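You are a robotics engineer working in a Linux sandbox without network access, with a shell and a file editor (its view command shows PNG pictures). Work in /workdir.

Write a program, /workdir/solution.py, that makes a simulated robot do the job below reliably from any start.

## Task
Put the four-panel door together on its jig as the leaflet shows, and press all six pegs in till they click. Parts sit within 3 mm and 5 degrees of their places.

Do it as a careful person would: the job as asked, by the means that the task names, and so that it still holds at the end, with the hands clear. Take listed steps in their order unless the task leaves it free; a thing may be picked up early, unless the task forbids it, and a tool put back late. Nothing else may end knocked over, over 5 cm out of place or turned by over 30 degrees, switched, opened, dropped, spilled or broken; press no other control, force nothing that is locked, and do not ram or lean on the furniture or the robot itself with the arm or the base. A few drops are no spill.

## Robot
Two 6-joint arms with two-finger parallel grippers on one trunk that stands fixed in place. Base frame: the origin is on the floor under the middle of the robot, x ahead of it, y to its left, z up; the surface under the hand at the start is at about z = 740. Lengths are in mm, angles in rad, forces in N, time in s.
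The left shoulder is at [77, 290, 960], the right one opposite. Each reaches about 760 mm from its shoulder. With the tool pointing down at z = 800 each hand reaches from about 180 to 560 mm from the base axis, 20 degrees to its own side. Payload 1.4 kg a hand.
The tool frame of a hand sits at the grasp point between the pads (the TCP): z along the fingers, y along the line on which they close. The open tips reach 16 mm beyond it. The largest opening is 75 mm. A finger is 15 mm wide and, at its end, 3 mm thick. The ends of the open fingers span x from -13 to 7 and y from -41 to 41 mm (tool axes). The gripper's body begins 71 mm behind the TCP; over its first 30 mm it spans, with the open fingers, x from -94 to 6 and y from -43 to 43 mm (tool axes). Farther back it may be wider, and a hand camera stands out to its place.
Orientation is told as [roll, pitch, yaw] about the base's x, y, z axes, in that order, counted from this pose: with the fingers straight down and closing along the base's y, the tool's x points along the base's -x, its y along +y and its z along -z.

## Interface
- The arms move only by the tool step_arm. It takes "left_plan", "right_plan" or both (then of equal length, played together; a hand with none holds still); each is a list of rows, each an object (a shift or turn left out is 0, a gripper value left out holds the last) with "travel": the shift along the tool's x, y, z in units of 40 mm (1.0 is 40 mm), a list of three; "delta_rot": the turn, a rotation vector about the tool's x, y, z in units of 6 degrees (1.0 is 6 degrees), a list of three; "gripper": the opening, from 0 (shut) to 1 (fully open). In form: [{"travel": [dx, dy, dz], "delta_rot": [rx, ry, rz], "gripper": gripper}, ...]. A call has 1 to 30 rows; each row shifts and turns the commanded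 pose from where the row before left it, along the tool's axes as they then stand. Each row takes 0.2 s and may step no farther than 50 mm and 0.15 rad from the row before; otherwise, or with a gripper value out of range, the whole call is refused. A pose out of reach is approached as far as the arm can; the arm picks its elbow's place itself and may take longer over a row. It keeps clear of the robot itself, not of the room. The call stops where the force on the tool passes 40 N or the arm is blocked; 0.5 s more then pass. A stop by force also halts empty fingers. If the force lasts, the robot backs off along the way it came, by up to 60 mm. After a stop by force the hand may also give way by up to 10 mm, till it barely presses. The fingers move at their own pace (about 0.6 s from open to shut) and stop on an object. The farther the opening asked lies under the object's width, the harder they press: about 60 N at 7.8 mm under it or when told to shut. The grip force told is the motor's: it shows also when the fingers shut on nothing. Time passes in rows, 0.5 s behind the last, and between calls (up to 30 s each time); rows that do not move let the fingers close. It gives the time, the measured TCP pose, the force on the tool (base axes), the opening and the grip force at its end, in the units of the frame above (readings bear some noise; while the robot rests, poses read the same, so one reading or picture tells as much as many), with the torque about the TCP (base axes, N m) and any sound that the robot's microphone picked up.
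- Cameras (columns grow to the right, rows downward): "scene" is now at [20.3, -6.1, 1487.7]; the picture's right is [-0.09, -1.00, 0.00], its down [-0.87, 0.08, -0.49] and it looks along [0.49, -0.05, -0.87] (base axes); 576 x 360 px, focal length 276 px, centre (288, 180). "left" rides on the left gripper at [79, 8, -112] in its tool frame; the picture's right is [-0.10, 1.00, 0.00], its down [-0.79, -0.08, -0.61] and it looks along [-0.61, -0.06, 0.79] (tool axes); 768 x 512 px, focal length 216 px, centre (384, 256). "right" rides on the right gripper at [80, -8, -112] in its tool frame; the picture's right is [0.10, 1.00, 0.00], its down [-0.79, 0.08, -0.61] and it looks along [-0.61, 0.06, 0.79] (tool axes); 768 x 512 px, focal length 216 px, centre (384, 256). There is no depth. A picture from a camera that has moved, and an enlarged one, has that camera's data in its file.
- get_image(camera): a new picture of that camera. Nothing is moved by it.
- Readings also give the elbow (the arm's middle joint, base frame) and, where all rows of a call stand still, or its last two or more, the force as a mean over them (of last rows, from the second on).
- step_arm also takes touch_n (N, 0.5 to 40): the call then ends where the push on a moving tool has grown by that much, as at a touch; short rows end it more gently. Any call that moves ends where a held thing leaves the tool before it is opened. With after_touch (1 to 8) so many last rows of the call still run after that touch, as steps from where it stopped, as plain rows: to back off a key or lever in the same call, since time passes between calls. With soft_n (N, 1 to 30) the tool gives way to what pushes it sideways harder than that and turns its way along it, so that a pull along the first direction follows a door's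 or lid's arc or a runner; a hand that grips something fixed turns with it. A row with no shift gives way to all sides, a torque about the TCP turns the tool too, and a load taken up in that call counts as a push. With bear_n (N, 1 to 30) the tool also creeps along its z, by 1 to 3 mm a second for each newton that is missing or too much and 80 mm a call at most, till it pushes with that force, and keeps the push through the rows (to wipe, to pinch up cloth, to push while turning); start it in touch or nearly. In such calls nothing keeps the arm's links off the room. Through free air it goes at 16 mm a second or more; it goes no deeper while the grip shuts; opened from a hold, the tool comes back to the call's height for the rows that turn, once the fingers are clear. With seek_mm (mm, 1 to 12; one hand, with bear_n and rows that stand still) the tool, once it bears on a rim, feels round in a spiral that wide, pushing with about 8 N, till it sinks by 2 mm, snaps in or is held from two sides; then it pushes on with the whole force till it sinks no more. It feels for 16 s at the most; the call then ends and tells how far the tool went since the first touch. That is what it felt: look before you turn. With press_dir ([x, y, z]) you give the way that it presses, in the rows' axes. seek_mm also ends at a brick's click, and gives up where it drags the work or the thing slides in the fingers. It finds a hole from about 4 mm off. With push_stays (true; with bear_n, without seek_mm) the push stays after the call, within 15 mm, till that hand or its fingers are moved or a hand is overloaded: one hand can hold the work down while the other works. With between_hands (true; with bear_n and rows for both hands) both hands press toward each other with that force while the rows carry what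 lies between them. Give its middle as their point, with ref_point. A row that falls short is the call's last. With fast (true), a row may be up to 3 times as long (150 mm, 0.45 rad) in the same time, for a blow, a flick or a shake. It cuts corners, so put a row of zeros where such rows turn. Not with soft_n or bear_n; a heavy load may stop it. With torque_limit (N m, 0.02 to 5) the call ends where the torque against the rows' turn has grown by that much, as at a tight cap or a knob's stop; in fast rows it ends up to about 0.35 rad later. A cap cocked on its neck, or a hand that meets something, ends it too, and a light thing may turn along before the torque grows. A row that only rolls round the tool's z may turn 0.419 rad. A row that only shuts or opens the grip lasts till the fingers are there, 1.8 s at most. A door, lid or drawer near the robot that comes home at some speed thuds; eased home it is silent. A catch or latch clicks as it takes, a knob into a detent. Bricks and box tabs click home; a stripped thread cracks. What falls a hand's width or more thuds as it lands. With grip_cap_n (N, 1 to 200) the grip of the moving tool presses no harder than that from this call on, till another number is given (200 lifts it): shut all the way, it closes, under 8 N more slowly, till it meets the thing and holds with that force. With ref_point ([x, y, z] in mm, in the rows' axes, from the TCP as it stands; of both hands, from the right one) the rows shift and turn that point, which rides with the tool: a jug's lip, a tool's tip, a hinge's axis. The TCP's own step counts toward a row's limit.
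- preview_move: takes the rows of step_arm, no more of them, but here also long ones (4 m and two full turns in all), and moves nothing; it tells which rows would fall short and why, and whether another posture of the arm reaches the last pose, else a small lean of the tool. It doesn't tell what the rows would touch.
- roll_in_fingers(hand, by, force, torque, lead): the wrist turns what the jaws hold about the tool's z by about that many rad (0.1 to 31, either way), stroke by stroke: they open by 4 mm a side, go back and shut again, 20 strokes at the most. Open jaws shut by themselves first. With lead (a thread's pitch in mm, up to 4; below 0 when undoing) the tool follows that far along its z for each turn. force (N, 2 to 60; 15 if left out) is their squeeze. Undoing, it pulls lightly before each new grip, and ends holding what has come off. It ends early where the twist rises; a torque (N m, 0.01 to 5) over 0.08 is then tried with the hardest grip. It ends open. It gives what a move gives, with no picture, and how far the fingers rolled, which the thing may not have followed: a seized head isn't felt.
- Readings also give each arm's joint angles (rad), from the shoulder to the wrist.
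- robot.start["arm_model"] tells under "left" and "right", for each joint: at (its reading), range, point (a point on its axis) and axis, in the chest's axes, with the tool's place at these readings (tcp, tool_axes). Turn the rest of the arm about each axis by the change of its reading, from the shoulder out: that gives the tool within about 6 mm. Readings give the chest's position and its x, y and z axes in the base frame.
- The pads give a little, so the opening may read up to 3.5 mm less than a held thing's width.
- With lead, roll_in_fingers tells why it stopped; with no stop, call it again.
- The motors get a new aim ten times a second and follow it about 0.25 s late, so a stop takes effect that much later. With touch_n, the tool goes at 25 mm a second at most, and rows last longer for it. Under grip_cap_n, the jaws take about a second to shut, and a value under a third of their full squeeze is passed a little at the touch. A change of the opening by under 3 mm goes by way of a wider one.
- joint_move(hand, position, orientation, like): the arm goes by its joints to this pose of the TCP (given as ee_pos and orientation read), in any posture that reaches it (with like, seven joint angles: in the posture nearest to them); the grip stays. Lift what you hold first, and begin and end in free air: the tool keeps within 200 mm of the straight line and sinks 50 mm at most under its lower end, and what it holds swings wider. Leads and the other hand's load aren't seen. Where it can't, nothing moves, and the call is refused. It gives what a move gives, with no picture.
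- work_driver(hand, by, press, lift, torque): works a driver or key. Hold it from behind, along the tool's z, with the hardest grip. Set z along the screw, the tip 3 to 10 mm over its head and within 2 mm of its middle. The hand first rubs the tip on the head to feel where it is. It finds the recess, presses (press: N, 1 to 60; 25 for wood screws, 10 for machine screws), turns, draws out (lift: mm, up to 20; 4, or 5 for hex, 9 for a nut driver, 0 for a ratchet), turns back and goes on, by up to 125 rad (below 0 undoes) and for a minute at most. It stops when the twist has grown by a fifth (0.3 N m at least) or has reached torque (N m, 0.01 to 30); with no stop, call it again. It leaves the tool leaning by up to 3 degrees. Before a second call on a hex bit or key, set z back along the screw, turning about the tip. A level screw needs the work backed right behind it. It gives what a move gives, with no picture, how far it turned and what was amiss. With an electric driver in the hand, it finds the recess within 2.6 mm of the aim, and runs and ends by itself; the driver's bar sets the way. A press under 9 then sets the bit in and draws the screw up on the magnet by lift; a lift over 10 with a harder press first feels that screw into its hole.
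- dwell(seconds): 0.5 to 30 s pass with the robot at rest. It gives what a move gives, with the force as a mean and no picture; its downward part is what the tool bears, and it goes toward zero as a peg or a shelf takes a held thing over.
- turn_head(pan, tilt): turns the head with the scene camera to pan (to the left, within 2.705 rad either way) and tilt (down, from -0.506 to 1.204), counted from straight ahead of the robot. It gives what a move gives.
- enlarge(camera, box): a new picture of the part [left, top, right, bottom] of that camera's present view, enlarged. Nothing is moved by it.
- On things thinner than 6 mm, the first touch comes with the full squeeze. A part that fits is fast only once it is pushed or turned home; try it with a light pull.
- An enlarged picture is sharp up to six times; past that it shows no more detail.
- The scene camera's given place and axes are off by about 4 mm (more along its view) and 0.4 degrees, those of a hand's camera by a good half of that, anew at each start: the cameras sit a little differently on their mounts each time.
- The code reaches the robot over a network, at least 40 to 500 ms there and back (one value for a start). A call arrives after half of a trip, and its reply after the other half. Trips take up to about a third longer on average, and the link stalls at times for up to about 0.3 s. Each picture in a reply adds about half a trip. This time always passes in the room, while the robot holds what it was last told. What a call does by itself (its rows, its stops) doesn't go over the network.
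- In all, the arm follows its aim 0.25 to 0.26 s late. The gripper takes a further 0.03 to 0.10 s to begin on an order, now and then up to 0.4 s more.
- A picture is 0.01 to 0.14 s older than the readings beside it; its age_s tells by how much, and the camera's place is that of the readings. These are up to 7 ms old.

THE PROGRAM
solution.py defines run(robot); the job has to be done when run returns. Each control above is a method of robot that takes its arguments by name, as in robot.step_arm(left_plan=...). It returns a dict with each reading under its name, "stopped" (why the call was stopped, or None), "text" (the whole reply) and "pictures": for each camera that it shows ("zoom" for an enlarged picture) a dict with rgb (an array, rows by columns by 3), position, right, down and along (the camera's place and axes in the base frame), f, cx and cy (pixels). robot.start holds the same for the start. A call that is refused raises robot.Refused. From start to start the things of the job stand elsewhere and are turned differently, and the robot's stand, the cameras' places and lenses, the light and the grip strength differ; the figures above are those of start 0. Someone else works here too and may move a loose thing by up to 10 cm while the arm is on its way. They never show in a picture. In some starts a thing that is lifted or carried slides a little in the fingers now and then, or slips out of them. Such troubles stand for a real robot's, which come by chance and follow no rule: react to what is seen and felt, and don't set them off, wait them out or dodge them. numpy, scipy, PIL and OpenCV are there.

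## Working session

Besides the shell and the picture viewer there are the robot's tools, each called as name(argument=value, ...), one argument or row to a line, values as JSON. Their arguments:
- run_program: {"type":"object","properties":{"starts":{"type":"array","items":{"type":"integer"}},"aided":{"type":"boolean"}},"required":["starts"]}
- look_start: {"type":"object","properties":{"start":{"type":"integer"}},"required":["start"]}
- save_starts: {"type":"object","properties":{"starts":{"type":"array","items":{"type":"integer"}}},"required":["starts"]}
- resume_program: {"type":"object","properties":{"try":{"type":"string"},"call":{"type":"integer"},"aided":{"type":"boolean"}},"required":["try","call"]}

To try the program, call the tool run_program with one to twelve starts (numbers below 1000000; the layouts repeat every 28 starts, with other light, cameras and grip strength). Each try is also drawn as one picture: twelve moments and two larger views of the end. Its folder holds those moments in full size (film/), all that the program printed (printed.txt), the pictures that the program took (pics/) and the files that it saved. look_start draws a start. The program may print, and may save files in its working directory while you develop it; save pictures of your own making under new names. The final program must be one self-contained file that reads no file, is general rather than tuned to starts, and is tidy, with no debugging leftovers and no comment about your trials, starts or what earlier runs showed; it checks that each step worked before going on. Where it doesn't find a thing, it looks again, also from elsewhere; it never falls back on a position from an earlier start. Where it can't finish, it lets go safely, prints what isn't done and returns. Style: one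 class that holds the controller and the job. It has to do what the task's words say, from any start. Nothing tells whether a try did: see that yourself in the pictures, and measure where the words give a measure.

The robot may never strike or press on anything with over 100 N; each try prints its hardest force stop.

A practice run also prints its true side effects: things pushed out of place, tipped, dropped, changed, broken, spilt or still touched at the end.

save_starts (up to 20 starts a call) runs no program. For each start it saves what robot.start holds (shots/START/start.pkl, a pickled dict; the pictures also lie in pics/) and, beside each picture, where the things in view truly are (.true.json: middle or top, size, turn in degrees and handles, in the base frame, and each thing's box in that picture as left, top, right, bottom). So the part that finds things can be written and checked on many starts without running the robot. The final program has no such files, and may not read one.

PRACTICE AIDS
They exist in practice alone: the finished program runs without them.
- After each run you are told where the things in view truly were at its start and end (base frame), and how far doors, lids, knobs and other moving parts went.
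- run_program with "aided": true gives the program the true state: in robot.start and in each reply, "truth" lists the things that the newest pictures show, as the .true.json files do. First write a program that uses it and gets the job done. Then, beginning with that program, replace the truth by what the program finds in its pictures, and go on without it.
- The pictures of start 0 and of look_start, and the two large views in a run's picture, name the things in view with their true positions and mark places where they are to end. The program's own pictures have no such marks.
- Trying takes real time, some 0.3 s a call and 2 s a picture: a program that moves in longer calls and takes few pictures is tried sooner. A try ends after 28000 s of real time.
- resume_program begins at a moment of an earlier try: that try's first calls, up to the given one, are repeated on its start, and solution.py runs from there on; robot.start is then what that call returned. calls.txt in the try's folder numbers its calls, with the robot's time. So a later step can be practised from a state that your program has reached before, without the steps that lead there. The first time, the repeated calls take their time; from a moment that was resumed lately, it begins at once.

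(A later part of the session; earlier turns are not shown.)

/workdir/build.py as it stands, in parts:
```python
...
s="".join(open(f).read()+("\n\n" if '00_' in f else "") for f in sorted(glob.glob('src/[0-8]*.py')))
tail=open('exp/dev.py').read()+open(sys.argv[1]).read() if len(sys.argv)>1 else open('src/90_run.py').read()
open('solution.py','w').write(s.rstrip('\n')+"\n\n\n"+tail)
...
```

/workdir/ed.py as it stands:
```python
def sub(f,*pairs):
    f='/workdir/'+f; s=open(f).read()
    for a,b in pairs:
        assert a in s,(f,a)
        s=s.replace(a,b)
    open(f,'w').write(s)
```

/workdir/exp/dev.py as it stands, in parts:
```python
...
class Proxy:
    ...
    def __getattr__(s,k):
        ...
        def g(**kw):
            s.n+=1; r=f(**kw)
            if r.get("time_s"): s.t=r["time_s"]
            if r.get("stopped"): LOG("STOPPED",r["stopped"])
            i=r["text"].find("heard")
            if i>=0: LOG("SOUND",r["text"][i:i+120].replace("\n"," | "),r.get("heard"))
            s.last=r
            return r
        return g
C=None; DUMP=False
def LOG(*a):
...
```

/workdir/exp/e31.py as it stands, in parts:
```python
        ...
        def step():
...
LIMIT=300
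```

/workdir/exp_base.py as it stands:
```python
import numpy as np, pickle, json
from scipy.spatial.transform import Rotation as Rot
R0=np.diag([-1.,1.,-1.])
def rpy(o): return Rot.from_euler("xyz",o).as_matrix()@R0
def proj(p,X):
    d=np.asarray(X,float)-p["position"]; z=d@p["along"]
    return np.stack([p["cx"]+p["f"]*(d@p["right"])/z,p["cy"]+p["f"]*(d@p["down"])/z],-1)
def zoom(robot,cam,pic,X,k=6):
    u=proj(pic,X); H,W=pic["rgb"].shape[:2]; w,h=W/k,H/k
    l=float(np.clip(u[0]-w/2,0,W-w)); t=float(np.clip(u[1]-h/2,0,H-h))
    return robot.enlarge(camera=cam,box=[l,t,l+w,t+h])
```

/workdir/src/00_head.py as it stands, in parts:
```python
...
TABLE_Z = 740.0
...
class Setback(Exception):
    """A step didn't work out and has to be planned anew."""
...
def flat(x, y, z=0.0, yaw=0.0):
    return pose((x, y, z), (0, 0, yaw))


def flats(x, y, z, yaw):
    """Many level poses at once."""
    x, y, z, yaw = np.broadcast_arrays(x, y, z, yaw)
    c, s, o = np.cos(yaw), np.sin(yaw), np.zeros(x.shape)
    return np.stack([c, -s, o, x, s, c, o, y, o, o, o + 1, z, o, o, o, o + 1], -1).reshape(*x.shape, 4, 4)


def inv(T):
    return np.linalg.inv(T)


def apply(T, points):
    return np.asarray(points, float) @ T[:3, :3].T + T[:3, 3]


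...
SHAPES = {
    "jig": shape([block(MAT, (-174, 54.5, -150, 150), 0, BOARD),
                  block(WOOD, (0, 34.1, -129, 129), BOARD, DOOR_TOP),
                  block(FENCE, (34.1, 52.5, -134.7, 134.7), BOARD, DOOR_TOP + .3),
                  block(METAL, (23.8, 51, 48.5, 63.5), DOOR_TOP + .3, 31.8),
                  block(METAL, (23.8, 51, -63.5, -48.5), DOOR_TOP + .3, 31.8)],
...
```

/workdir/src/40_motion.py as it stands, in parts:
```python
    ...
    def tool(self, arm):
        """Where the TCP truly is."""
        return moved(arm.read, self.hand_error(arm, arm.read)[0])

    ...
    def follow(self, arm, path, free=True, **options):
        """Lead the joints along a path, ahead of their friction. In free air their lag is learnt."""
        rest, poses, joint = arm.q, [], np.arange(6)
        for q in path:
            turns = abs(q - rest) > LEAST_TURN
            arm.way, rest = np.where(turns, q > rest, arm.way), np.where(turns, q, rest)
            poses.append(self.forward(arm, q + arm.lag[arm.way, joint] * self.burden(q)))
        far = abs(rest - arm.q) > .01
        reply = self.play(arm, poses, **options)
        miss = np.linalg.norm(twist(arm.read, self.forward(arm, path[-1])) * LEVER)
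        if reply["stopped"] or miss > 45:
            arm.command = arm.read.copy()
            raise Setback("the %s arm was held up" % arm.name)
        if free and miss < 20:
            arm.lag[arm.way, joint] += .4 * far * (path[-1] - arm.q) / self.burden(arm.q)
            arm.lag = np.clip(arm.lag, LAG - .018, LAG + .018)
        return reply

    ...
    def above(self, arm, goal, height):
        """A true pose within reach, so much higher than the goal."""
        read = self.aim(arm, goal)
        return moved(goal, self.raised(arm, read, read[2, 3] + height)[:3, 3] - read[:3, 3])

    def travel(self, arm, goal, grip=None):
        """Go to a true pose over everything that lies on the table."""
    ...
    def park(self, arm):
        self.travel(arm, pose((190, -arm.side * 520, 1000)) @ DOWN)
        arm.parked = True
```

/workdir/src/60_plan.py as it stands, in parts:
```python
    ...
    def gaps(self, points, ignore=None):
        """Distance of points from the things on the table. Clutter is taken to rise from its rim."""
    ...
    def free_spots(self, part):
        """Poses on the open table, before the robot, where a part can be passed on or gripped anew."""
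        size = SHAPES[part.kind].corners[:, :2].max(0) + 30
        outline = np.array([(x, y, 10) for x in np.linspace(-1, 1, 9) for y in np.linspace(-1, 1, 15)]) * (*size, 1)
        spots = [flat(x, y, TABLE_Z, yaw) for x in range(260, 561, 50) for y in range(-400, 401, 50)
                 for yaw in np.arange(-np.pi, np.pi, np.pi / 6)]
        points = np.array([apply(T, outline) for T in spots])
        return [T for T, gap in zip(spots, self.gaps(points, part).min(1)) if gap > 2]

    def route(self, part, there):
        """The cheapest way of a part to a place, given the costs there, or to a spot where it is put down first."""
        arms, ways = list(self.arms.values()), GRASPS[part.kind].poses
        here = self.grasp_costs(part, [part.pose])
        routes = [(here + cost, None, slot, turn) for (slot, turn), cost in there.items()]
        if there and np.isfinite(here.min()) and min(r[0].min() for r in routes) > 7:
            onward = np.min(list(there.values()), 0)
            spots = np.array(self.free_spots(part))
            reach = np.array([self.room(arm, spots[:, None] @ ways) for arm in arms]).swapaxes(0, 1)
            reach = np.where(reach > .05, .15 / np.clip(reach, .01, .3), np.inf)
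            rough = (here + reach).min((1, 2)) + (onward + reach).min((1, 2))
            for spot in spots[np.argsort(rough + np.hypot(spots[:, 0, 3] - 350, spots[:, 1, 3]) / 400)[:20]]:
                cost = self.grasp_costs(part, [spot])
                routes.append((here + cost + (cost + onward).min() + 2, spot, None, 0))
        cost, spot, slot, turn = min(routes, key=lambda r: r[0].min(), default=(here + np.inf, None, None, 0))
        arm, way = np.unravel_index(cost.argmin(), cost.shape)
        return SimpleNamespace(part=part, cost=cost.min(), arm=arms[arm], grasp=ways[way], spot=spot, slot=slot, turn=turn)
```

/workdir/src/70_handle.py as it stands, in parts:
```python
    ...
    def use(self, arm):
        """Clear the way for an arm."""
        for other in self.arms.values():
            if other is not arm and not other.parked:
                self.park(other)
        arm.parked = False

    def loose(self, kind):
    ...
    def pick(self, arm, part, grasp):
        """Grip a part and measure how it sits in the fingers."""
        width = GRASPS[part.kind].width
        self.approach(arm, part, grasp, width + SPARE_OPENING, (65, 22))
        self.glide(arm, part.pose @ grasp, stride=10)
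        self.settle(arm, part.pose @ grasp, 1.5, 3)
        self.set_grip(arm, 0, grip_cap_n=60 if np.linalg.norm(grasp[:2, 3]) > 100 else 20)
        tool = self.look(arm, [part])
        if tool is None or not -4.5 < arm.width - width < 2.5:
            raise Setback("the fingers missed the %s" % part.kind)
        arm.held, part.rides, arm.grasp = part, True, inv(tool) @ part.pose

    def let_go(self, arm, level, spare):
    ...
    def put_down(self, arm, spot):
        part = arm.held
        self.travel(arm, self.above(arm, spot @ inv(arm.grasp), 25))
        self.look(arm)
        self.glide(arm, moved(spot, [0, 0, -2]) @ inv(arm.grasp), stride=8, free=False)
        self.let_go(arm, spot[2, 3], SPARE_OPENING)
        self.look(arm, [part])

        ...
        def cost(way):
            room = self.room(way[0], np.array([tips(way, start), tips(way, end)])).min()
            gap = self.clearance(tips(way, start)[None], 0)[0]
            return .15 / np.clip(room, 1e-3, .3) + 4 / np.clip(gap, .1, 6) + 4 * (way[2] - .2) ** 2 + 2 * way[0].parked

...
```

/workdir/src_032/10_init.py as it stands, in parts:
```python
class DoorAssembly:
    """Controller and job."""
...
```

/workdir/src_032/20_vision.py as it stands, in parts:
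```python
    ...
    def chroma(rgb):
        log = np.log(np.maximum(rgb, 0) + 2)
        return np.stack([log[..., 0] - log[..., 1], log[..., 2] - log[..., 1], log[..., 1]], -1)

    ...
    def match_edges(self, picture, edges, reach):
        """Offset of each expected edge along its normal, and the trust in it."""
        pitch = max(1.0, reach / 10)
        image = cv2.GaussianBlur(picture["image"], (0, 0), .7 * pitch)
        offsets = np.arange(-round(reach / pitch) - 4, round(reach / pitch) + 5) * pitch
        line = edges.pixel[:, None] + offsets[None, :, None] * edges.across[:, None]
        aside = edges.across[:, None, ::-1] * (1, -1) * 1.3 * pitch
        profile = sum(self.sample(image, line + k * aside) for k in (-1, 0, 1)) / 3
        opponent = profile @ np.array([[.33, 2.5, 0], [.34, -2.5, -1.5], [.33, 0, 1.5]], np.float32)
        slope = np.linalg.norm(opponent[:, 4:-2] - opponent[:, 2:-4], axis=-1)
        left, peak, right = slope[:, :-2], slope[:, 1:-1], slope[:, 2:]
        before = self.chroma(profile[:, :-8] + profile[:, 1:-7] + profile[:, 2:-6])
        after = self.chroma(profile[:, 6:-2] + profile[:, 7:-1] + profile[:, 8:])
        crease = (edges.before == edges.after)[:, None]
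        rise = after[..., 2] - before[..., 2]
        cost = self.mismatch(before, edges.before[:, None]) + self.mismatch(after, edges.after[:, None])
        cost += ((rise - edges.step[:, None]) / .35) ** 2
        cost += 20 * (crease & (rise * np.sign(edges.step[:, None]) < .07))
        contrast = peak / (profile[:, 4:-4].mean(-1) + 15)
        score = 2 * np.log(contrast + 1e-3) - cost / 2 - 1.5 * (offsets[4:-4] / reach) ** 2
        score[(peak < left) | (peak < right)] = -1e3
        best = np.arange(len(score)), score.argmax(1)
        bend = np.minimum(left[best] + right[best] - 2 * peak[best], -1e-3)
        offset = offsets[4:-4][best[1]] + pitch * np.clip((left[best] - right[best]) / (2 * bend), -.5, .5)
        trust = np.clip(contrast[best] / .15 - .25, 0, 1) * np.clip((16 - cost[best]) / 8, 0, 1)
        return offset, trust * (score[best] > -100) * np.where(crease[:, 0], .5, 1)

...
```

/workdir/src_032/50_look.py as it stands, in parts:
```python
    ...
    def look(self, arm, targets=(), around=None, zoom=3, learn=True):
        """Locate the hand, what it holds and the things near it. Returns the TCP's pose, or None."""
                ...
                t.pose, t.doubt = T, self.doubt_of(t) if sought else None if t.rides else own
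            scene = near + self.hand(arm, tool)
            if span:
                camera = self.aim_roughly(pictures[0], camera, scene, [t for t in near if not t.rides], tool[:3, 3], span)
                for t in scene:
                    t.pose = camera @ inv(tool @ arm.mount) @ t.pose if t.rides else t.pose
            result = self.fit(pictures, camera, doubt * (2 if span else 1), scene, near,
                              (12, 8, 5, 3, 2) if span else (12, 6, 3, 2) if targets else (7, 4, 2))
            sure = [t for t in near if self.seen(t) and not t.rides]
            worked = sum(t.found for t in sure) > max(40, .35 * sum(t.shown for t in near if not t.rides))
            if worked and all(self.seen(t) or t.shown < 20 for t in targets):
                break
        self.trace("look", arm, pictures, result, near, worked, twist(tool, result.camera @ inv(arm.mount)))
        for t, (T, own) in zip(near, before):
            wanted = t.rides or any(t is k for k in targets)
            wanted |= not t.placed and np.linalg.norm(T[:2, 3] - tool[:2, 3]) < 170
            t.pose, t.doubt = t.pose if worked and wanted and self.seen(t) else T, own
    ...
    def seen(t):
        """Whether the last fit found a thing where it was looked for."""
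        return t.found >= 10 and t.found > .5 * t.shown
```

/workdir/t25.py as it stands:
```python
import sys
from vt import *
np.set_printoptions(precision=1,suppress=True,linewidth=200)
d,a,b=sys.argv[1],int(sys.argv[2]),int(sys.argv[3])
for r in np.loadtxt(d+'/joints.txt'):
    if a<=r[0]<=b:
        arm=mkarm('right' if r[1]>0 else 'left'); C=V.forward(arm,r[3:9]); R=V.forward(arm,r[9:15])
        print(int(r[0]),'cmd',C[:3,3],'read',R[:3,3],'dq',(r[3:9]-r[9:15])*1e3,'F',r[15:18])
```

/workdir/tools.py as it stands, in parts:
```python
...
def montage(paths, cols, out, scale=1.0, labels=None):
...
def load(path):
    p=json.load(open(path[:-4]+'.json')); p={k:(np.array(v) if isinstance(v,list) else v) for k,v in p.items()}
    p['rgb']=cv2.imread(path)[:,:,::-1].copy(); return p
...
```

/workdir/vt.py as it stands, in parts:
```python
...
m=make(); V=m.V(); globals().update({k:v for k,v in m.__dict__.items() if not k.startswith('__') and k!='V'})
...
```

```bash
cd /workdir && for s in 103 93 91 89; do echo == $s; grep -v "found\|look .* ok" runs/034_start$s/log.txt | cut -c1-170 | head -32; done
```

```text
== 103
[4] eyes 1 [[-1.3 -4.1  6.1]
 [-1.3 -4.2  6.1]]
[11] eyes 2 [[ 0.2 -0.7 -0.7]
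 [ 0.2 -0.7 -0.8]]
[29] FAR muntin [713.1 134.6] 81.06551445245798
[29] chart left False 5.3
[29] chart left True 4.4
[29] route None 6.188548337290068 left [484.2 298.7] [  -0.  -110.    19.3] [ 0.   0.7 -0.7] False
[49] stroked [713.1 134.6] 81 [0. 0.] 0
[49] stroke 1.5 [775.2  99.7 739.7 127.3] 16 1 1.46
[54] lowered [ 0.  -0.7  5.2 -0.3  0.1 -0.1]
[55] pushed [ 0.7 -1.1  0.3 -0.  -0.2 -0.1]
[65] stroked [708.2 150. ] 100 [23.7 -2.1] 12
[65] stroke 4.3 [707.2 105.5 693.4 126.4] -3 5 1.3
[70] lowered [ 0.9  0.9 -0.1  0.1  0.  -0. ]
[71] pushed [ 2.2 -1.3 -0.2 -0.3 -0.1 -0.1]
[81] stroked [706.5 156.2] 90 [3.3 0.4] -1
[87] FETCHED muntin [706.5 156.2] 89.79012225715 3.491190949514086
[103] FAR rail [573.7 610.6] 126.40862611190929
[103] chart left False 1.7
[103] stroke 1.7 [566.3 693.9 536.1 577.8] 50 6 1.08
[109] lowered [-1.7 -1.6 -1.8 -0.1  0.3 -0.2]
[110] pushed [ 4.   4.8 11.   1.4 -1.2  0.6]
[120] stroked [559.4 552.5] 165 [-9.4 11.1] 2
[120] FETCHED rail [559.4 552.5] 165.49197005826747 1.4229470425821429
[133] look left FAIL [ 0.9  0.  -0.8] [0.3 0.1 0.1] ji:128/279 ra:6/41 pe:16/20 mu:0/94 pa:0/106 ra*:31/108 pa:0/106
[134] SETBACK the left arm was held up
[136] look left FAIL [ 0.8  0.5 -0.2] [0.3 0.1 0.1] ji:132/283 ra:7/44 pe:35/36 mu:0/94 pa:0/106 ra*:29/107 pa:0/106
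[137] SETBACK the left arm was held up
[139] look left FAIL [-3.5 -1.6 -5.2] [ 0.4  2.6 -0.4] ji:12/262 ra:0/24 mu:0/94 pa:0/106 ra*:0/108 pa:0/106
[140] SETBACK the left arm was held up
[142] look left FAIL [0.2 0.1 0.4] [0.2 0.  0. ] ji:122/277 ra:0/42 pe:5/31 mu:0/94 pa:0/106 ra*:28/106 pa:0/106
== 93
[6] eyes 2 [[1.2 2.1 1.3]
 [1.2 2.1 1.4]]
[11] eyes 1 [[-0.4  2.3 -0.2]
 [-0.4  2.3 -0.3]]
[29] FAR muntin [662.7 -31.9] 133.61264293127184
[29] chart left False 17.7
[29] chart right False 3.0
[29] stroke 4.1 [645.1 -81.6 635.  -58.7] 24 5 1.47
[34] lowered [-2.2 -1.5 -2.6 -0.3  0.6  0.1]
[35] pushed [-0.9 -0.8 -1.1 -0.1  0.5 -0.1]
[45] stroked [665.  -25.5] 128 [ 2.8 -1.8] 3
[45] FETCHED muntin [665.  -25.5] 128.28715448433528 4.147827564802835
[56] STOPPED stopped in row 8 (right hand): the held thing left the tool; the commanded pose is now the measured one
[56] SETBACK the right arm was held up
[67] FAR muntin [649.7 -36.7] 129.9859285633448
[67] chart left False 12.1
[67] chart right False 2.2
[67] stroke 7.0 [647.1  -7.8 651.1 -52.6] 5 7 1.57
[72] lowered [ 0.8 -2.5 -0.7  0.1  0.1 -0.3]
[73] pushed [ 2.1 19.4 -2.   2.8 -1.3  2.1]
[83] stroked [658.8 -56.6] 126 [ 7.  14.8] 0
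[83] stroke 2.5 [663.8 -23.3 694.4 -91.8] 24 6 1.6
[88] lowered [ 1.  -2.3 -1.8 -0.2 -0.1 -0. ]
[89] pushed [ 0.9 -2.8 -5.8  0.2 -0.  -0. ]
[99] stroked [ 683.4 -114.9] 113 [ 6.5 -5.1] 21
[99] stroke 2.1 [ 676.8 -143.6  658.4 -102.5] 24 6 1.43
[104] lowered [ 1.8 -0.2  3.   0.1 -0.7  0.1]
[105] pushed [  8.3 -12.5  -3.5  -0.9  -1.   -1.7]
[115] stroked [681.5 -88.1] 85 [ 8.7 -2.3] -9
[115] FETCHED muntin [681.5 -88.1] 84.9387800099428 3.695468375887667
== 91
[4] eyes 1 [[ 2.   0.2 -2.6]
 [ 2.   0.2 -2.6]]
[9] eyes 1 [[ 0.4  0.6 -1. ]
 [ 0.4  0.5 -1.1]]
[27] FAR muntin [685.2  -9.2] 169.98927138432705
[27] chart left False 30.0
[27] chart right False 16.7
[27] chart left True 6.6
[27] chart right True 6.9
[27] route None 5.927541691440716 left [498.3 194. ] [  -0.  -110.    19.3] [ 0.   0.7 -0.7] False
[36] STOPPED stopped in row 8 (left hand): the held thing left the tool; the commanded pose is now the measured one
[36] SETBACK the left arm was held up
[47] FAR muntin [685.2  -9.2] 169.98927138432705
[47] chart left False 30.0
[47] chart right False 16.7
[47] chart left True 6.6
[47] chart right True 6.9
[47] route None 6.122718369258895 left [487.3 198. ] [  -0.  -110.    19.3] [ 0.   0.7 -0.7] False
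[66] stroked [685.2  -9.2] 170 [0. 0.] 0
[66] stroke 4.4 [698.1  58.6 724.6 -11.5] -15 4 1.57
[71] lowered [ 0.3 -0.2  1.3  0.1 -0.  -0.2]
[72] pushed [-0.2  2.   1.5  0.1 -0.3  0.2]
[82] stroked [684.2 -60.5] 147 [-2.4  0.9] 8
[82] stroke 3.9 [705.9   6.9 721.8 -35.1] -15 3 1.29
[87] lowered [ 5.  -2.4  5.3 -0.6 -1.5  0.1]
[88] pushed [ 4.4  2.1  6.3  0.2 -1.4  0.8]
[98] stroked [681.8 -77.5] 134 [-3.3  2.6] 6
[98] stroke 2.9 [708.4 -16.5 734.9 -86.6] -15 2 1.48
[103] lowered [ 4.3 -2.4  5.7 -0.9 -1.4 -0.1]
[104] pushed [ 4.2  2.1  6.7  0.1 -1.3  0.7]
[114] stroked [ 677.3 -107.1] 103 [-9.1  5.8] 10
[114] stroke 2.4 [722.8 -64.5 723.6 -89.4] -34 2 1.3
== 89
[4] eyes 1 [[-0.8  0.3  2.1]
 [-0.9  0.3  2.3]]
[9] eyes 1 [[-2.1  2.   3.1]
 [-2.1  2.1  3.2]]
[27] FAR panel [726.5 -94.7] 175.4376747878687
[27] chart right False 25.1
[27] chart left True 7.2
[27] chart right True 8.0
[27] route None 5.882214795934033 left [504.8 201.4] [  -0.  -110.    19.3] [ 0.   0.7 -0.7] False
[45] stroked [726.5 -94.7] 175 [0. 0.] 0
[45] stroke 5.4 [747.6 -25.9 754.6 -49.9] -19 2 1.5
[50] lowered [-3.2 -0.9  1.3 -0.3  0.3 -0.3]
[51] pushed [ 0.1  4.6 -2.8  0.5 -0.1  0.4]
[61] stroked [725.9 -99.4] 167 [1.2 6.4] 0
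[61] stroke 3.5 [ 781.6  -41.2  742.3 -154.6] -19 0 1.46
[66] lowered [ 0.8 -1.1 -1.8  0.  -0.3  0.1]
[67] pushed [ 1.9  4.8 -1.7  0.5 -0.3  0.6]
[77] stroked [ 688.9 -195.8] 160 [ 18.3 -21.9] 39
[77] stroke 2.8 [ 742.2 -140.7  696.  -199.7] -38 1 1.45
[82] lowered [ 0.4  2.7 -2.1  0.3  0.1  0.4]
[83] pushed [ 4.8  0.  11.1 -0.5 -1.4  0.3]
[93] stroked [ 656.  -226.3] 144 [13.9 10.6] -2
[95] look left FAIL [ 2.4 -4.1  0.9] [-0.  -0.4  0.8] ji:77/170 st*:31/34 mu:40/42
[99] FETCHED panel [ 656.  -226.3] 144.32748297351878 2.688757995907096
[110] SETBACK the right arm was held up
[111] SETBACK the right arm was held up
[112] SETBACK the right arm was held up
[113] SETBACK the right arm was held up
[114] SETBACK the right arm was held up
[115] SETBACK the right arm was held up
[116] SETBACK the right arm was held up
```

```bash
cd /workdir && python3 t25.py runs/034_start103 128 137; python3 - <<'EOF'
from tools import *
import cv2
montage([cv2.imread(f'runs/034_start103/{f}') for f in('v0133_0.jpg','film/'+sorted(__import__('os').listdir('runs/034_start103/film'))[-1])],2,'tmp/m.png',1)
EOF
ls runs/034_start103/film; grep -n "def montage" -A12 tools.py
```

```text
128 cmd [553.8 559.3 759. ] read [555.3 559.6 765.7] dq [ -3.9  11.6   4.3  -8.5 -10.9  -7.3] F [-0.2 -0.3  0. ]
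129 cmd [553.8 559.3 759. ] read [556.7 559.6 766.3] dq [ -4.6   9.1  10.9 -10.   -9.   -7.3] F [-1.7 -0.9  1.5]
132 cmd [252.1  -2.6 781.4] read [252.9  -6.  813.8] dq [   4.8   72.7   57.7 -131.3   16.1    6.4] F [ 0.5 -0.4  0.4]
134 cmd [251.8  -1.9 754.1] read [254.1  -6.2 815.2] dq [   7.5  154.8   80.8 -231.1   16.     5.9] F [-0.3 -0.8  0.9]
135 cmd [251.9  -2.3 780.8] read [253.3  -2.5 816.3] dq [   2.    90.9   42.2 -128.2   -1.9    4.5] F [-0.2  0.5  0. ]
137 cmd [247.7  -4.3 753.2] read [250.2  -0.6 812.5] dq [  -1.8  163.3   54.1 -223.4  -27.7   -4.9] F [-0.4  0.   0.9]
00_0s.png
01_19s.png
02_52s.png
03_97s.png
04_112s.png
05_136s.png
06_166s.png
07_186s.png
08_229s.png
09_271s.png
10_306s.png
11_346s.png
2:def montage(paths, cols, out, scale=1.0, labels=None):
3-    ims=[cv2.imread(p) if isinstance(p,str) else p for p in paths]
4-    ims=[cv2.resize(i,None,fx=scale,fy=scale,interpolation=cv2.INTER_AREA if scale<1 else cv2.INTER_CUBIC) for i in ims]
5-    h=max(i.shape[0] for i in ims); w=max(i.shape[1] for i in ims)
6-    rows=(len(ims)+cols-1)//cols
7-    M=np.zeros((rows*h,cols*w,3),np.uint8)
8-    for k,i in enumerate(ims):
9-        r,c=divmod(k,cols); M[r*h:r*h+i.shape[0],c*w:c*w+i.shape[1]]=i
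10-        if labels: cv2.putText(M,str(labels[k]),(c*w+4,r*h+16),0,0.55,(0,255,255),2)
11-    cv2.imwrite(out,M)
12-def load(path):
13-    p=json.load(open(path[:-4]+'.json')); p={k:(np.array(v) if isinstance(v,list) else v) for k,v in p.items()}
14-    p['rgb']=cv2.imread(path)[:,:,::-1].copy(); return p
```

View /workdir/tmp/m.png

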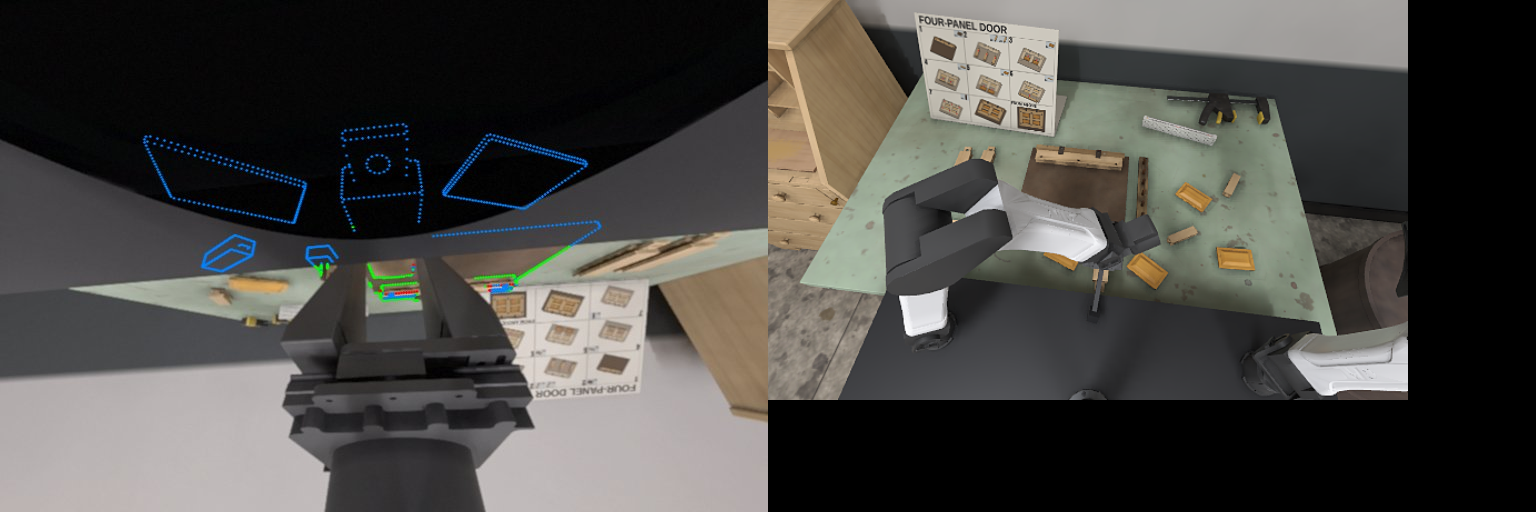

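```bash
cd /workdir && grep -h "FAIL" runs/032_start57/log.txt | head -5 | cut -c1-200; grep -c FAIL runs/03[124]_start*/log.txt; python3 - <<'EOF'
from tools import *
import cv2,re
n=re.findall(r'\[(\d+)\] look \w+ FAIL',open('runs/032_start57/log.txt').read())[0]
montage([cv2.imread(f) for f in('runs/034_start89/v0095_0.jpg',f'runs/032_start57/v{int(n):04d}_0.jpg','runs/034_start84/v0037_0.jpg','runs/034_start111/v0055_0.jpg')],2,'tmp/m.png',1)
EOF
```

```text
[256] look right FAIL [ 0.1 -0.3 -0.1] [-0.2 -0.4  0. ] ji:85/196 pa:10/10 ra:32/32 pa:0/13 mu:34/55
[271] look right FAIL [ 0.3 -0.   0.6] [ 0.  -0.5 -0.1] ji:95/209 pa:15/15 ra:30/30 mu:40/62
[286] look right FAIL [ 0.2 -1.   0.3] [-0.5 -0.5  0.1] ji:84/195 pa:10/10 ra:33/33 mu:34/55
[301] look right FAIL [ 0.3 -0.   0.6] [-0.6 -0.4  0.1] ji:96/202 pa:15/15 ra:30/30 mu:39/61
[316] look right FAIL [ 0.2 -0.   0.2] [-0.7 -0.4  0.1] ji:86/189 ra:32/33 pa:1/14 mu:33/55
runs/031_start34/log.txt:0
runs/031_start36/log.txt:0
runs/031_start52/log.txt:0
runs/031_start54/log.txt:0
runs/032_start56/log.txt:0
runs/032_start57/log.txt:7
runs/032_start58/log.txt:0
runs/032_start59/log.txt:3
runs/032_start60/log.txt:0
runs/032_start61/log.txt:0
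runs/032_start63/log.txt:5
runs/032_start65/log.txt:0
runs/032_start66/log.txt:0
runs/032_start69/log.txt:5
runs/032_start75/log.txt:3
runs/032_start83/log.txt:7
runs/034_start101/log.txt:0
runs/034_start103/log.txt:7
runs/034_start107/log.txt:0
runs/034_start111/log.txt:7
runs/034_start84/log.txt:1
runs/034_start85/log.txt:2
runs/034_start87/log.txt:0
runs/034_start89/log.txt:1
runs/034_start91/log.txt:0
runs/034_start93/log.txt:0
runs/034_start95/log.txt:6
runs/034_start98/log.txt:0
```

View /workdir/tmp/m.png

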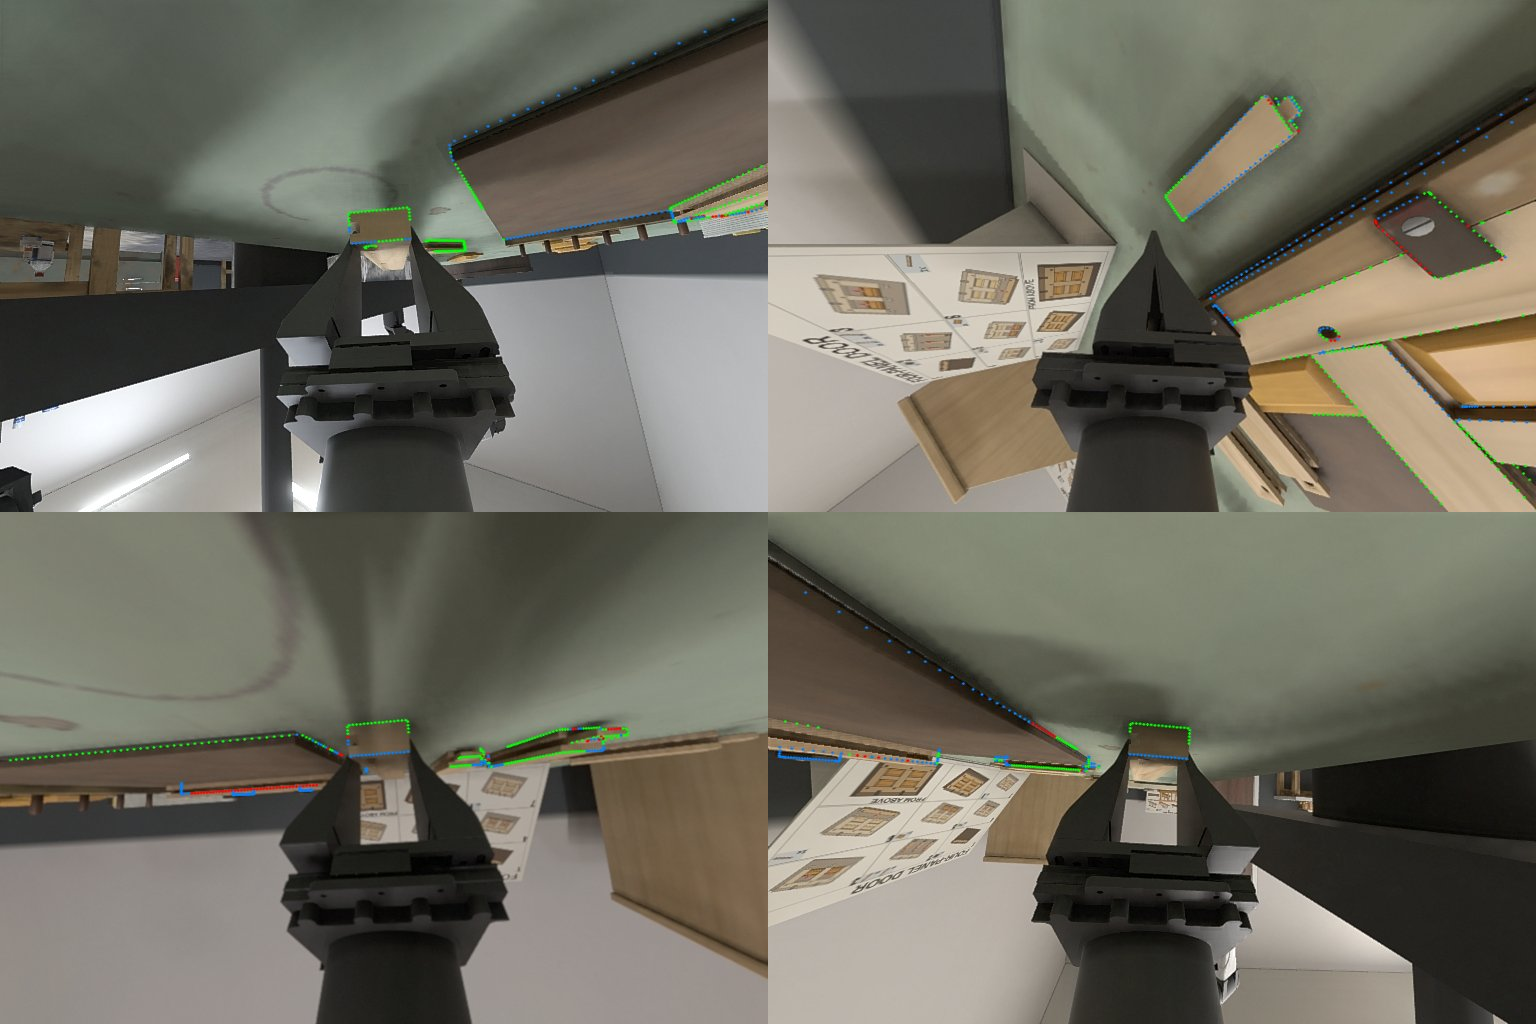

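```bash
cd /workdir && ls runs/032_start57/pics | grep -E "^0?25[4-7]" ; ls runs/032_start57/cp_* | tail -2; python3 - <<'EOF'
from t22 import *
n,start,st=pickle.load(open('runs/032_start57/cp_01.pkl','rb')); print(st['gains'])
f=[f for f in glob.glob('runs/032_start57/pics/*256*right.png')]; print(f)
im=cv2.imread(f[0])[:,:,::-1].astype(float)
np.set_printoptions(precision=2)
for name,(u,v) in dict(wood=(460,160),shadowL=(440,145),tableR=(490,170),tableR2=(520,190),table=(400,60),nearfence=(600,160),boardside=(620,170),fence=(690,170),stile=(700,270),panel=(740,380)).items():
    p=im[v-1:v+2,u-1:u+2].mean((0,1)); print(name,p,DoorAssembly.chroma(3*p*st['gains']['right']))
EOF
```

```text
254_right.json
254_right.png
runs/032_start57/cp_07.pkl
runs/032_start57/cp_08.pkl
{'scene': array([1., 1., 1.], dtype=float32), 'right': array([1., 1., 1.], dtype=float32), 'left': array([1., 1., 1.], dtype=float32)}
[]Traceback (most recent call last):
  File "<stdin>", line 4, in <module>
IndexError: list index out of range
```

```bash
cd /workdir && python3 - <<'EOF'
from t22 import *
np.set_printoptions(precision=2)
n,start,st=pickle.load(open('runs/032_start57/cp_01.pkl','rb')); print(st['gains'])
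im=cv2.imread('runs/032_start57/pics/254_right.png')[:,:,::-1].astype(float)
for name,(u,v) in dict(wood=(460,160),shadowL=(440,145),tableR=(490,170),tableR2=(520,190),table=(400,60),nearfence=(600,160),boardside=(620,170),fence=(690,170),stile=(700,270),panel=(740,380),grip=(380,450)).items():
    p=im[v-1:v+2,u-1:u+2].mean((0,1)); print(name,p,DoorAssembly.chroma(3*p*st['gains']['right']))
cv2.imwrite('tmp/m.png',im[:,:,::-1])
EOF
ls runs/032_start57/pics | grep -E "^2[45]" | tr '\n' ' '
```

```text
{'scene': array([0.98, 1.  , 1.02], dtype=float32), 'right': array([0.96, 1.  , 1.01], dtype=float32), 'left': array([0.96, 1.  , 1.03], dtype=float32)}
wood [63.56 52.33 43.78] [ 0.16 -0.17  5.07]
shadowL [85.89 68.33 46.11] [ 0.19 -0.38  5.33]
tableR [68.33 57.   47.33] [ 0.14 -0.17  5.15]
tableR2 [87.78 91.78 77.  ] [-0.08 -0.16  5.63]
table [71.   56.56 45.78] [ 0.19 -0.2   5.15]
nearfence [85.89 90.78 75.67] [-0.09 -0.17  5.61]
boardside [82.   85.22 70.67] [-0.07 -0.18  5.55]
fence [85.67 90.78 75.22] [-0.09 -0.18  5.61]
stile [49.   50.56 39.56] [-0.07 -0.23  5.03]
panel [21.89 20.56 17.56] [ 0.03 -0.14  4.15]
grip [30.33 29.22 26.67] [ 0.   -0.08  4.5 ]
245_right.json 245_right.png 248_right.json 248_right.png 250_right.json 250_right.png 254_right.json 254_right.png 258_right.json 258_right.png [ WARN:0@0.919] global loadsave.cpp:1063 imwrite_ Unsupported depth image for selected encoder is fallbacked to CV_8U.
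```

View /workdir/tmp/m.png

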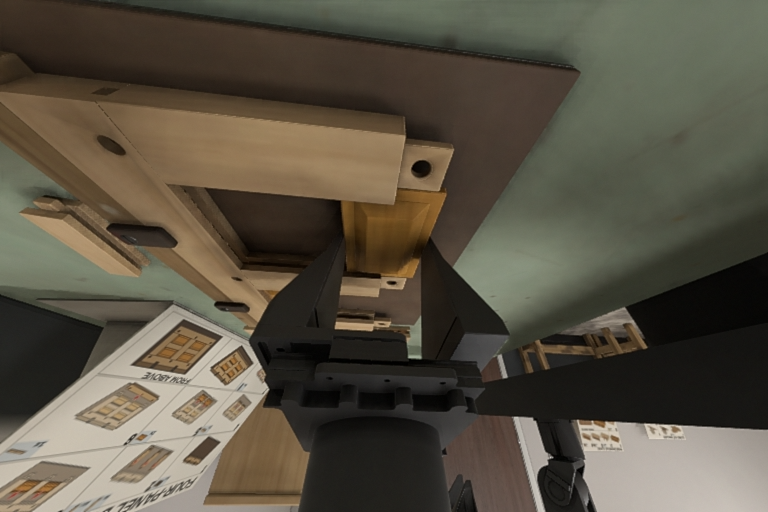

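```bash
cd /workdir && cat >> tools.py <<'EOF'
def raw_of(run,n,hand):
    import glob
    v=cv2.resize(cv2.imread(f'{run}/v{n:04d}_0.jpg',0),(96,64)).astype(float)
    fs=[f for f in glob.glob(f'{run}/pics/*_{hand}.png') if n-5<=int(f.split('/')[-1].split('_')[0])<=n*1.6+60]
    return max(fs,key=lambda f:np.corrcoef(v.ravel(),cv2.resize(cv2.imread(f,0),(96,64)).ravel())[0,1])
EOF
python3 - <<'EOF'
from t22 import *
np.set_printoptions(precision=2)
n,start,st=pickle.load(open('runs/032_start57/cp_01.pkl','rb'))
f=raw_of('runs/032_start57',256,'right'); print(f)
im=cv2.imread(f)[:,:,::-1].astype(float)
for name,(u,v) in dict(wood=(460,160),shadowL=(440,145),tableR=(490,170),tableR2=(520,190),table=(400,60),nearfence=(600,160),boardside=(620,170),fence=(690,170),stile=(700,270),panel=(740,380),grip=(380,450)).items():
    p=im[v-1:v+2,u-1:u+2].mean((0,1)); print(name,p,DoorAssembly.chroma(3*p*st['gains']['right']))
print(im[135:160,440,:].astype(int).tolist())
print(im[140:185,600,:].astype(int).tolist())
EOF
```

```text
runs/032_start57/pics/294_right.png
wood [153.33 127.78  95.22] [ 0.15 -0.28  5.95]
shadowL [45.44 45.   33.  ] [-0.03 -0.3   4.92]
tableR [78.   82.22 68.56] [-0.09 -0.17  5.52]
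tableR2 [78.44 81.11 65.33] [-0.07 -0.2   5.5 ]
table [ 96.   100.78  83.89] [-0.08 -0.17  5.72]
nearfence [50.56 50.33 39.44] [-0.03 -0.23  5.03]
boardside [27.78 27.78 20.22] [-0.04 -0.3   4.45]
fence [108.44  87.    60.33] [ 0.18 -0.35  5.57]
stile [152.44 130.33 104.33] [ 0.12 -0.21  5.97]
panel [205.78 164.44 122.  ] [ 0.19 -0.29  6.21]
grip [31.   29.67 26.89] [ 0.01 -0.09  4.51]
[[53, 52, 39], [52, 52, 38], [53, 53, 39], [53, 52, 39], [53, 53, 40], [51, 50, 38], [49, 48, 36], [50, 50, 37], [49, 49, 36], [45, 45, 33], [45, 44, 32], [43, 43, 31], [44, 44, 32], [44, 43, 31], [45, 41, 28], [51, 43, 26], [84, 70, 48], [130, 109, 83], [145, 121, 92], [143, 117, 87], [141, 115, 85], [140, 115, 84], [139, 113, 83], [139, 113, 83], [138, 113, 83]]
[[53, 53, 41], [53, 53, 41], [52, 53, 41], [53, 53, 41], [53, 53, 41], [53, 52, 41], [53, 53, 41], [52, 51, 40], [52, 52, 41], [51, 51, 40], [52, 52, 41], [50, 50, 38], [51, 52, 39], [52, 52, 40], [51, 51, 40], [51, 51, 40], [51, 51, 39], [51, 51, 39], [51, 52, 39], [50, 50, 39], [50, 50, 39], [52, 52, 41], [51, 51, 40], [51, 50, 38], [50, 50, 38], [48, 49, 37], [47, 48, 36], [47, 47, 35], [45, 45, 34], [44, 44, 33], [42, 43, 32], [41, 41, 32], [39, 40, 30], [39, 40, 30], [39, 40, 29], [38, 38, 28], [38, 38, 29], [38, 37, 29], [34, 34, 26], [31, 31, 23], [30, 30, 22], [29, 30, 22], [29, 30, 22], [29, 29, 21], [27, 27, 20]]
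```

```bash
cd /workdir && python3 - <<'EOF'
from ed import sub
sub('src/20_vision.py',
("""        cost += ((rise - edges.step[:, None]) / .35) ** 2
        cost += 20 *""","""        shade = ((rise - edges.step[:, None]) / .35) ** 2
        cost += 20 *"""),
("- cost / 2 - 1.5 *","- (cost + shade) / 2 - 1.5 *"),
("np.clip((16 - cost[best]) / 8, 0, 1)","np.clip((16 - cost[best] - np.minimum(shade[best], 4)) / 8, 0, 1)"))
sub('src/50_look.py',
("sure = [t for t in near if self.seen(t) and not t.rides]","sure = [t for t in near if t.found > .38 * t.shown and not t.rides]"))
sub('src/70_handle.py',
("""        tool = self.look(arm, [part])
        if tool is None or not -4.5 < arm.width - width < 2.5:
            raise Setback("the fingers missed the %s" % part.kind)
        arm.held, part.rides, arm.grasp = part, True, inv(tool) @ part.pose
""","""        if not -4.5 < arm.width - width < 2.5:
            raise Setback("the fingers missed the %s" % part.kind)
        self.look(arm, [part])
        arm.held, part.rides, arm.grasp = part, True, inv(self.tool(arm)) @ part.pose
"""),
("""        part = arm.held
        self.travel(arm, self.above(arm, spot @ inv(arm.grasp), 25))""","""        part = arm.held
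        self.use(arm)
        self.travel(arm, self.above(arm, spot @ inv(arm.grasp), 25))"""),
("""                self.park(other)
        arm.parked = False
""","""                self.park(other)
"""))
sub('src/40_motion.py',("""        far = abs(rest - arm.q) > .01
""","""        far, arm.parked = abs(rest - arm.q) > .01, False
"""))
sub('src/60_plan.py',
("""        size = SHAPES[part.kind].corners[:, :2].max(0) + 30
        outline = np.array([(x, y, 10) for x in np.linspace(-1, 1, 9) for y in np.linspace(-1, 1, 15)]) * (*size, 1)
        spots = [flat(x, y, TABLE_Z, yaw) for x in range(260, 561, 50) for y in range(-400, 401, 50)
                 for yaw in np.arange(-np.pi, np.pi, np.pi / 6)]
        points = np.array([apply(T, outline) for T in spots])
        return [T for T, gap in zip(spots, self.gaps(points, part).min(1)) if gap > 2]
""","""        size = SHAPES[part.kind].corners[:, :2].max(0) + 10
        outline = np.array([(x, y, 9, 1) for x, y in itertools.product(*(np.linspace(-s, s, int(s / 8) + 2) for s in size))])
        x, y, yaw = np.meshgrid(range(260, 581, 40), range(-560, 561, 40), np.arange(12) * np.pi / 6)
        spots = flats(x, y, TABLE_Z, yaw).reshape(-1, 4, 4)
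        points = (spots @ outline.T).swapaxes(1, 2)[..., :3]
        return spots[(self.gaps(points, part).min(1) > 12) & (points[..., 0].min(1) > 215)]
"""),("spots = np.array(self.free_spots(part))","spots = self.free_spots(part)"))
sub('src/85_job.py',("spots = np.array(self.free_spots(part))","spots = self.free_spots(part)"))
sub('exp/dev.py',("            s.n+=1; r=f(**kw)","            if s.n>LIMIT: raise OverBudget()\n            s.n+=1; r=f(**kw)"),
("C=None; DUMP=False","C=None; DUMP=False; LIMIT=1100\nclass OverBudget(Exception): pass"))
open('exp/dev.py','a').write("""T0=time.time()
_map=DoorAssembly.map_table
def map_table(self):
    v=_map(self); cv2.imwrite(f"m{self.robot.n:04d}.jpg",np.clip(v.image[::-1,::-1,::-1],0,255).astype(np.uint8)); return v
DoorAssembly.map_table=map_table
""")
EOF
tail -15 exp/dev.py; grep -n "arm.parked" src/*.py | cut -c1-150; grep -v "found\|look .* ok\|checkpoint\|cpu" runs/032_start69/log.txt | cut -c1-190 | sed -n '5,200p' | grep -n "SETBACK\|FAIL\|=====\|route" | head -60
```

```text
    tr=list(T.values()); pg=min([t for t in tr if 'peg' in t['name']],key=lambda t:t['centre'][0])['centre']
    c.jig=thing('jig',flat(pg[0]+151,pg[1]+194,740)); c.things=[c.jig,thing('rack',flat(pg[0]+90,pg[1],740),RESTING)]
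    c.things+=[thing('peg',flat(pg[0]+36*k,pg[1],744),RESTING*(1,1,0,0,0,0)) for k in range(6)]
    for t in tr:
        kind={'end rail':'rail','lock rail':'rail','short muntin':'muntin','raised panel':'panel','loose door stile':'stile'}.get(t['name'])
        if kind:
            o=thing(kind,flat(*t['centre'][:2],740,np.radians(t['yaw'])+(-np.pi/2 if kind=='rail' else np.pi/2)),RESTING); o.name=t['name']; o.groove=int(o.name=='end rail'); c.things.append(o)
def grasp_at(x,y,yaw,tilt,clear=3):
    z=clear+16*np.cos(tilt)+max(6.5*np.sin(tilt),-5*np.sin(tilt))
    return flat(x,y,z,yaw)@pose(turn=(0,-tilt,0))@DOWN
T0=time.time()
_map=DoorAssembly.map_table
def map_table(self):
    v=_map(self); cv2.imwrite(f"m{self.robot.n:04d}.jpg",np.clip(v.image[::-1,::-1,::-1],0,255).astype(np.uint8)); return v
DoorAssembly.map_table=map_table
src/40_motion.py:71:        far, arm.parked = abs(rest - arm.q) > .01, False
src/40_motion.py:143:        arm.parked = True
src/55_survey.py:126:            if not arm.parked:
src/70_handle.py:199:        ways = [(arm, self.jig.pose @ grasp_pose(x, y, yaw, tilt, 70), abs(yaw) + 2 * abs(tilt - .2) + 3 * arm.parked)
src/80_pegs.py:22:                cost = here + there + 4 * (PEG_TILTS - .25) ** 2 + .2 * arm.parked - arm.side * peg.pose[0, 3] / 1000
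src/85_job.py:29:                        if not arm.parked and not (arm.held and arm.held.kind == "peg" and arm.width > 2.5):
src/85_job.py:89:            for step in [self.release] * bool(arm.held) + [self.park] * (not arm.parked):
1:[29] ===== rail
3:[35] route None 6.666666666666666 left [498.1 208.5] [-8.   0.  20.7] [ 0.3  0.  -1. ] (array([310., 150.]), np.float64(1.0471975511965963))
4:[48] route ('rail', -55.7, -112.0) 2.333333333333333 right [306.9 151.3] [-8.   0.  20.7] [ 0.3  0.  -1. ] False
7:[76] ===== rail
9:[82] route ('rail', -55.7, 112.0) 2.413333333333333 left [574.1 274.5] [ 8.  -0.  20.8] [-0.4  0.  -0.9] False
11:[104] ===== rail
13:[109] route ('rail', -55.7, 0) 3.6399047187179097 left [408.6 340.4] [-8.   0.  20.4] [ 0.6  0.  -0.8] False
15:[128] ===== panel
16:[128] route ('panel', -22.7, -56) 2.333333333333333 right [ 454.7 -510.5] [ 0.   0.  20.7] [ 0.   0.3 -1. ] False
21:[152] ===== panel
22:[152] route ('panel', -22.7, 56) 2.5569838938694325 right [ 568.3 -476.1] [ 0.   0.  20.8] [-0.  -0.4 -0.9] False
27:[175] ===== muntin
28:[175] route ('muntin', -55.7, -56) 2.4133333333333336 right [ 316.6 -145.4] [ 0.   0.  20.5] [-0.  -0.2 -1. ] False
33:[200] ===== muntin
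34:[200] route ('muntin', -55.7, 56) 4.752881207443192 right [ 293.5 -253.5] [ 0.   0.  20.8] [-0.  -0.4 -0.9] False
39:[226] ===== panel
40:[226] route ('panel', -88.7, -56) 3.556749526578256 right [ 577.3 -369.3] [ 0.   0.  20.7] [ 0.   0.3 -1. ] False
47:[260] ===== panel
50:[269] route None 10.793196737836169 right [ 680.7 -518.3] [ 0.  12.  19.3] [-0.  -0.7 -0.7] (array([360.,   0.]), np.float64(-3.141592653589793))
51:[278] look right FAIL [-0.4 -0.1  0.3] [ 0.  -0.3  0.2] ra:21/21 pe:17/32 pa:12/40
52:[278] SETBACK the fingers missed the panel
53:[289] route None 10.60908873137299 right [ 674.2 -518.4] [ 0.  12.  19.3] [-0.  -0.7 -0.7] (array([360.,   0.]), np.float64(-3.141592653589793))
54:[299] look right FAIL [-0.3  0.2 -0.3] [ 0.1 -0.4  0.3] ra:20/20 pe:16/30 pa:12/37
55:[299] SETBACK the fingers missed the panel
56:[310] route None 10.69383886522245 right [ 675.4 -517.1] [ 0.  12.  19.3] [-0.  -0.7 -0.7] (array([360.,   0.]), np.float64(-3.141592653589793))
57:[320] look right FAIL [-0.4 -0.2 -0. ] [ 0.1 -1.3  0.2] ra:21/21 pe:15/28 pa:13/38
58:[320] SETBACK the fingers missed the panel
59:[331] route None 10.756219359782271 right [ 675.9 -517.3] [ 0.  12.  19.3] [-0.  -0.7 -0.7] (array([360.,   0.]), np.float64(-3.141592653589793))
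60:[341] look right FAIL [-0.1 -0.3  0.5] [-0.2 -0.1  0. ] ra:21/21 pe:13/30 pa:12/35
61:[341] SETBACK the fingers missed the panel
62:[352] route None 10.647915895554533 right [ 675.1 -515.8] [ 0.  12.  19.3] [-0.  -0.7 -0.7] (array([360.,   0.]), np.float64(-3.141592653589793))
63:[362] look right FAIL [0.  0.3 0.4] [-0.1 -0.1  0.2] ra:21/21 pe:14/30 pa:13/38
64:[362] SETBACK the fingers missed the panel
65:[373] route ('panel', -88.7, 56) 7.583555486900448 right [ 674.6 -514. ] [ 0.  24.  19.9] [-0.  -0.6 -0.8] False
74:[413] ===== stile
75:[413] route None 8.666666666666666 left [526.7 142.5] [ 0.   0.  20.7] [ 0.   0.3 -1. ] (array([360., 100.]), np.float64(-0.5235987755982996))
76:[430] route ('stile', -127.7, 0) 4.333333333333333 right [359.3 103.9] [ -0.  -30.   20.7] [ 0.   0.3 -1. ] False
132:[556] SETBACK the stile doesn't go onto the tenons
133:[572] route ('stile', -127.7, 0) 4.333333333333333 right [359.6  -0.3] [ -0.  -30.   20.7] [ 0.   0.3 -1. ] False
182:[683] SETBACK the stile doesn't go onto the tenons
183:[699] route ('stile', -127.7, 0) 4.333333333333333 right [358.8   0.1] [ -0.  -30.   20.7] [ 0.   0.3 -1. ] False
```

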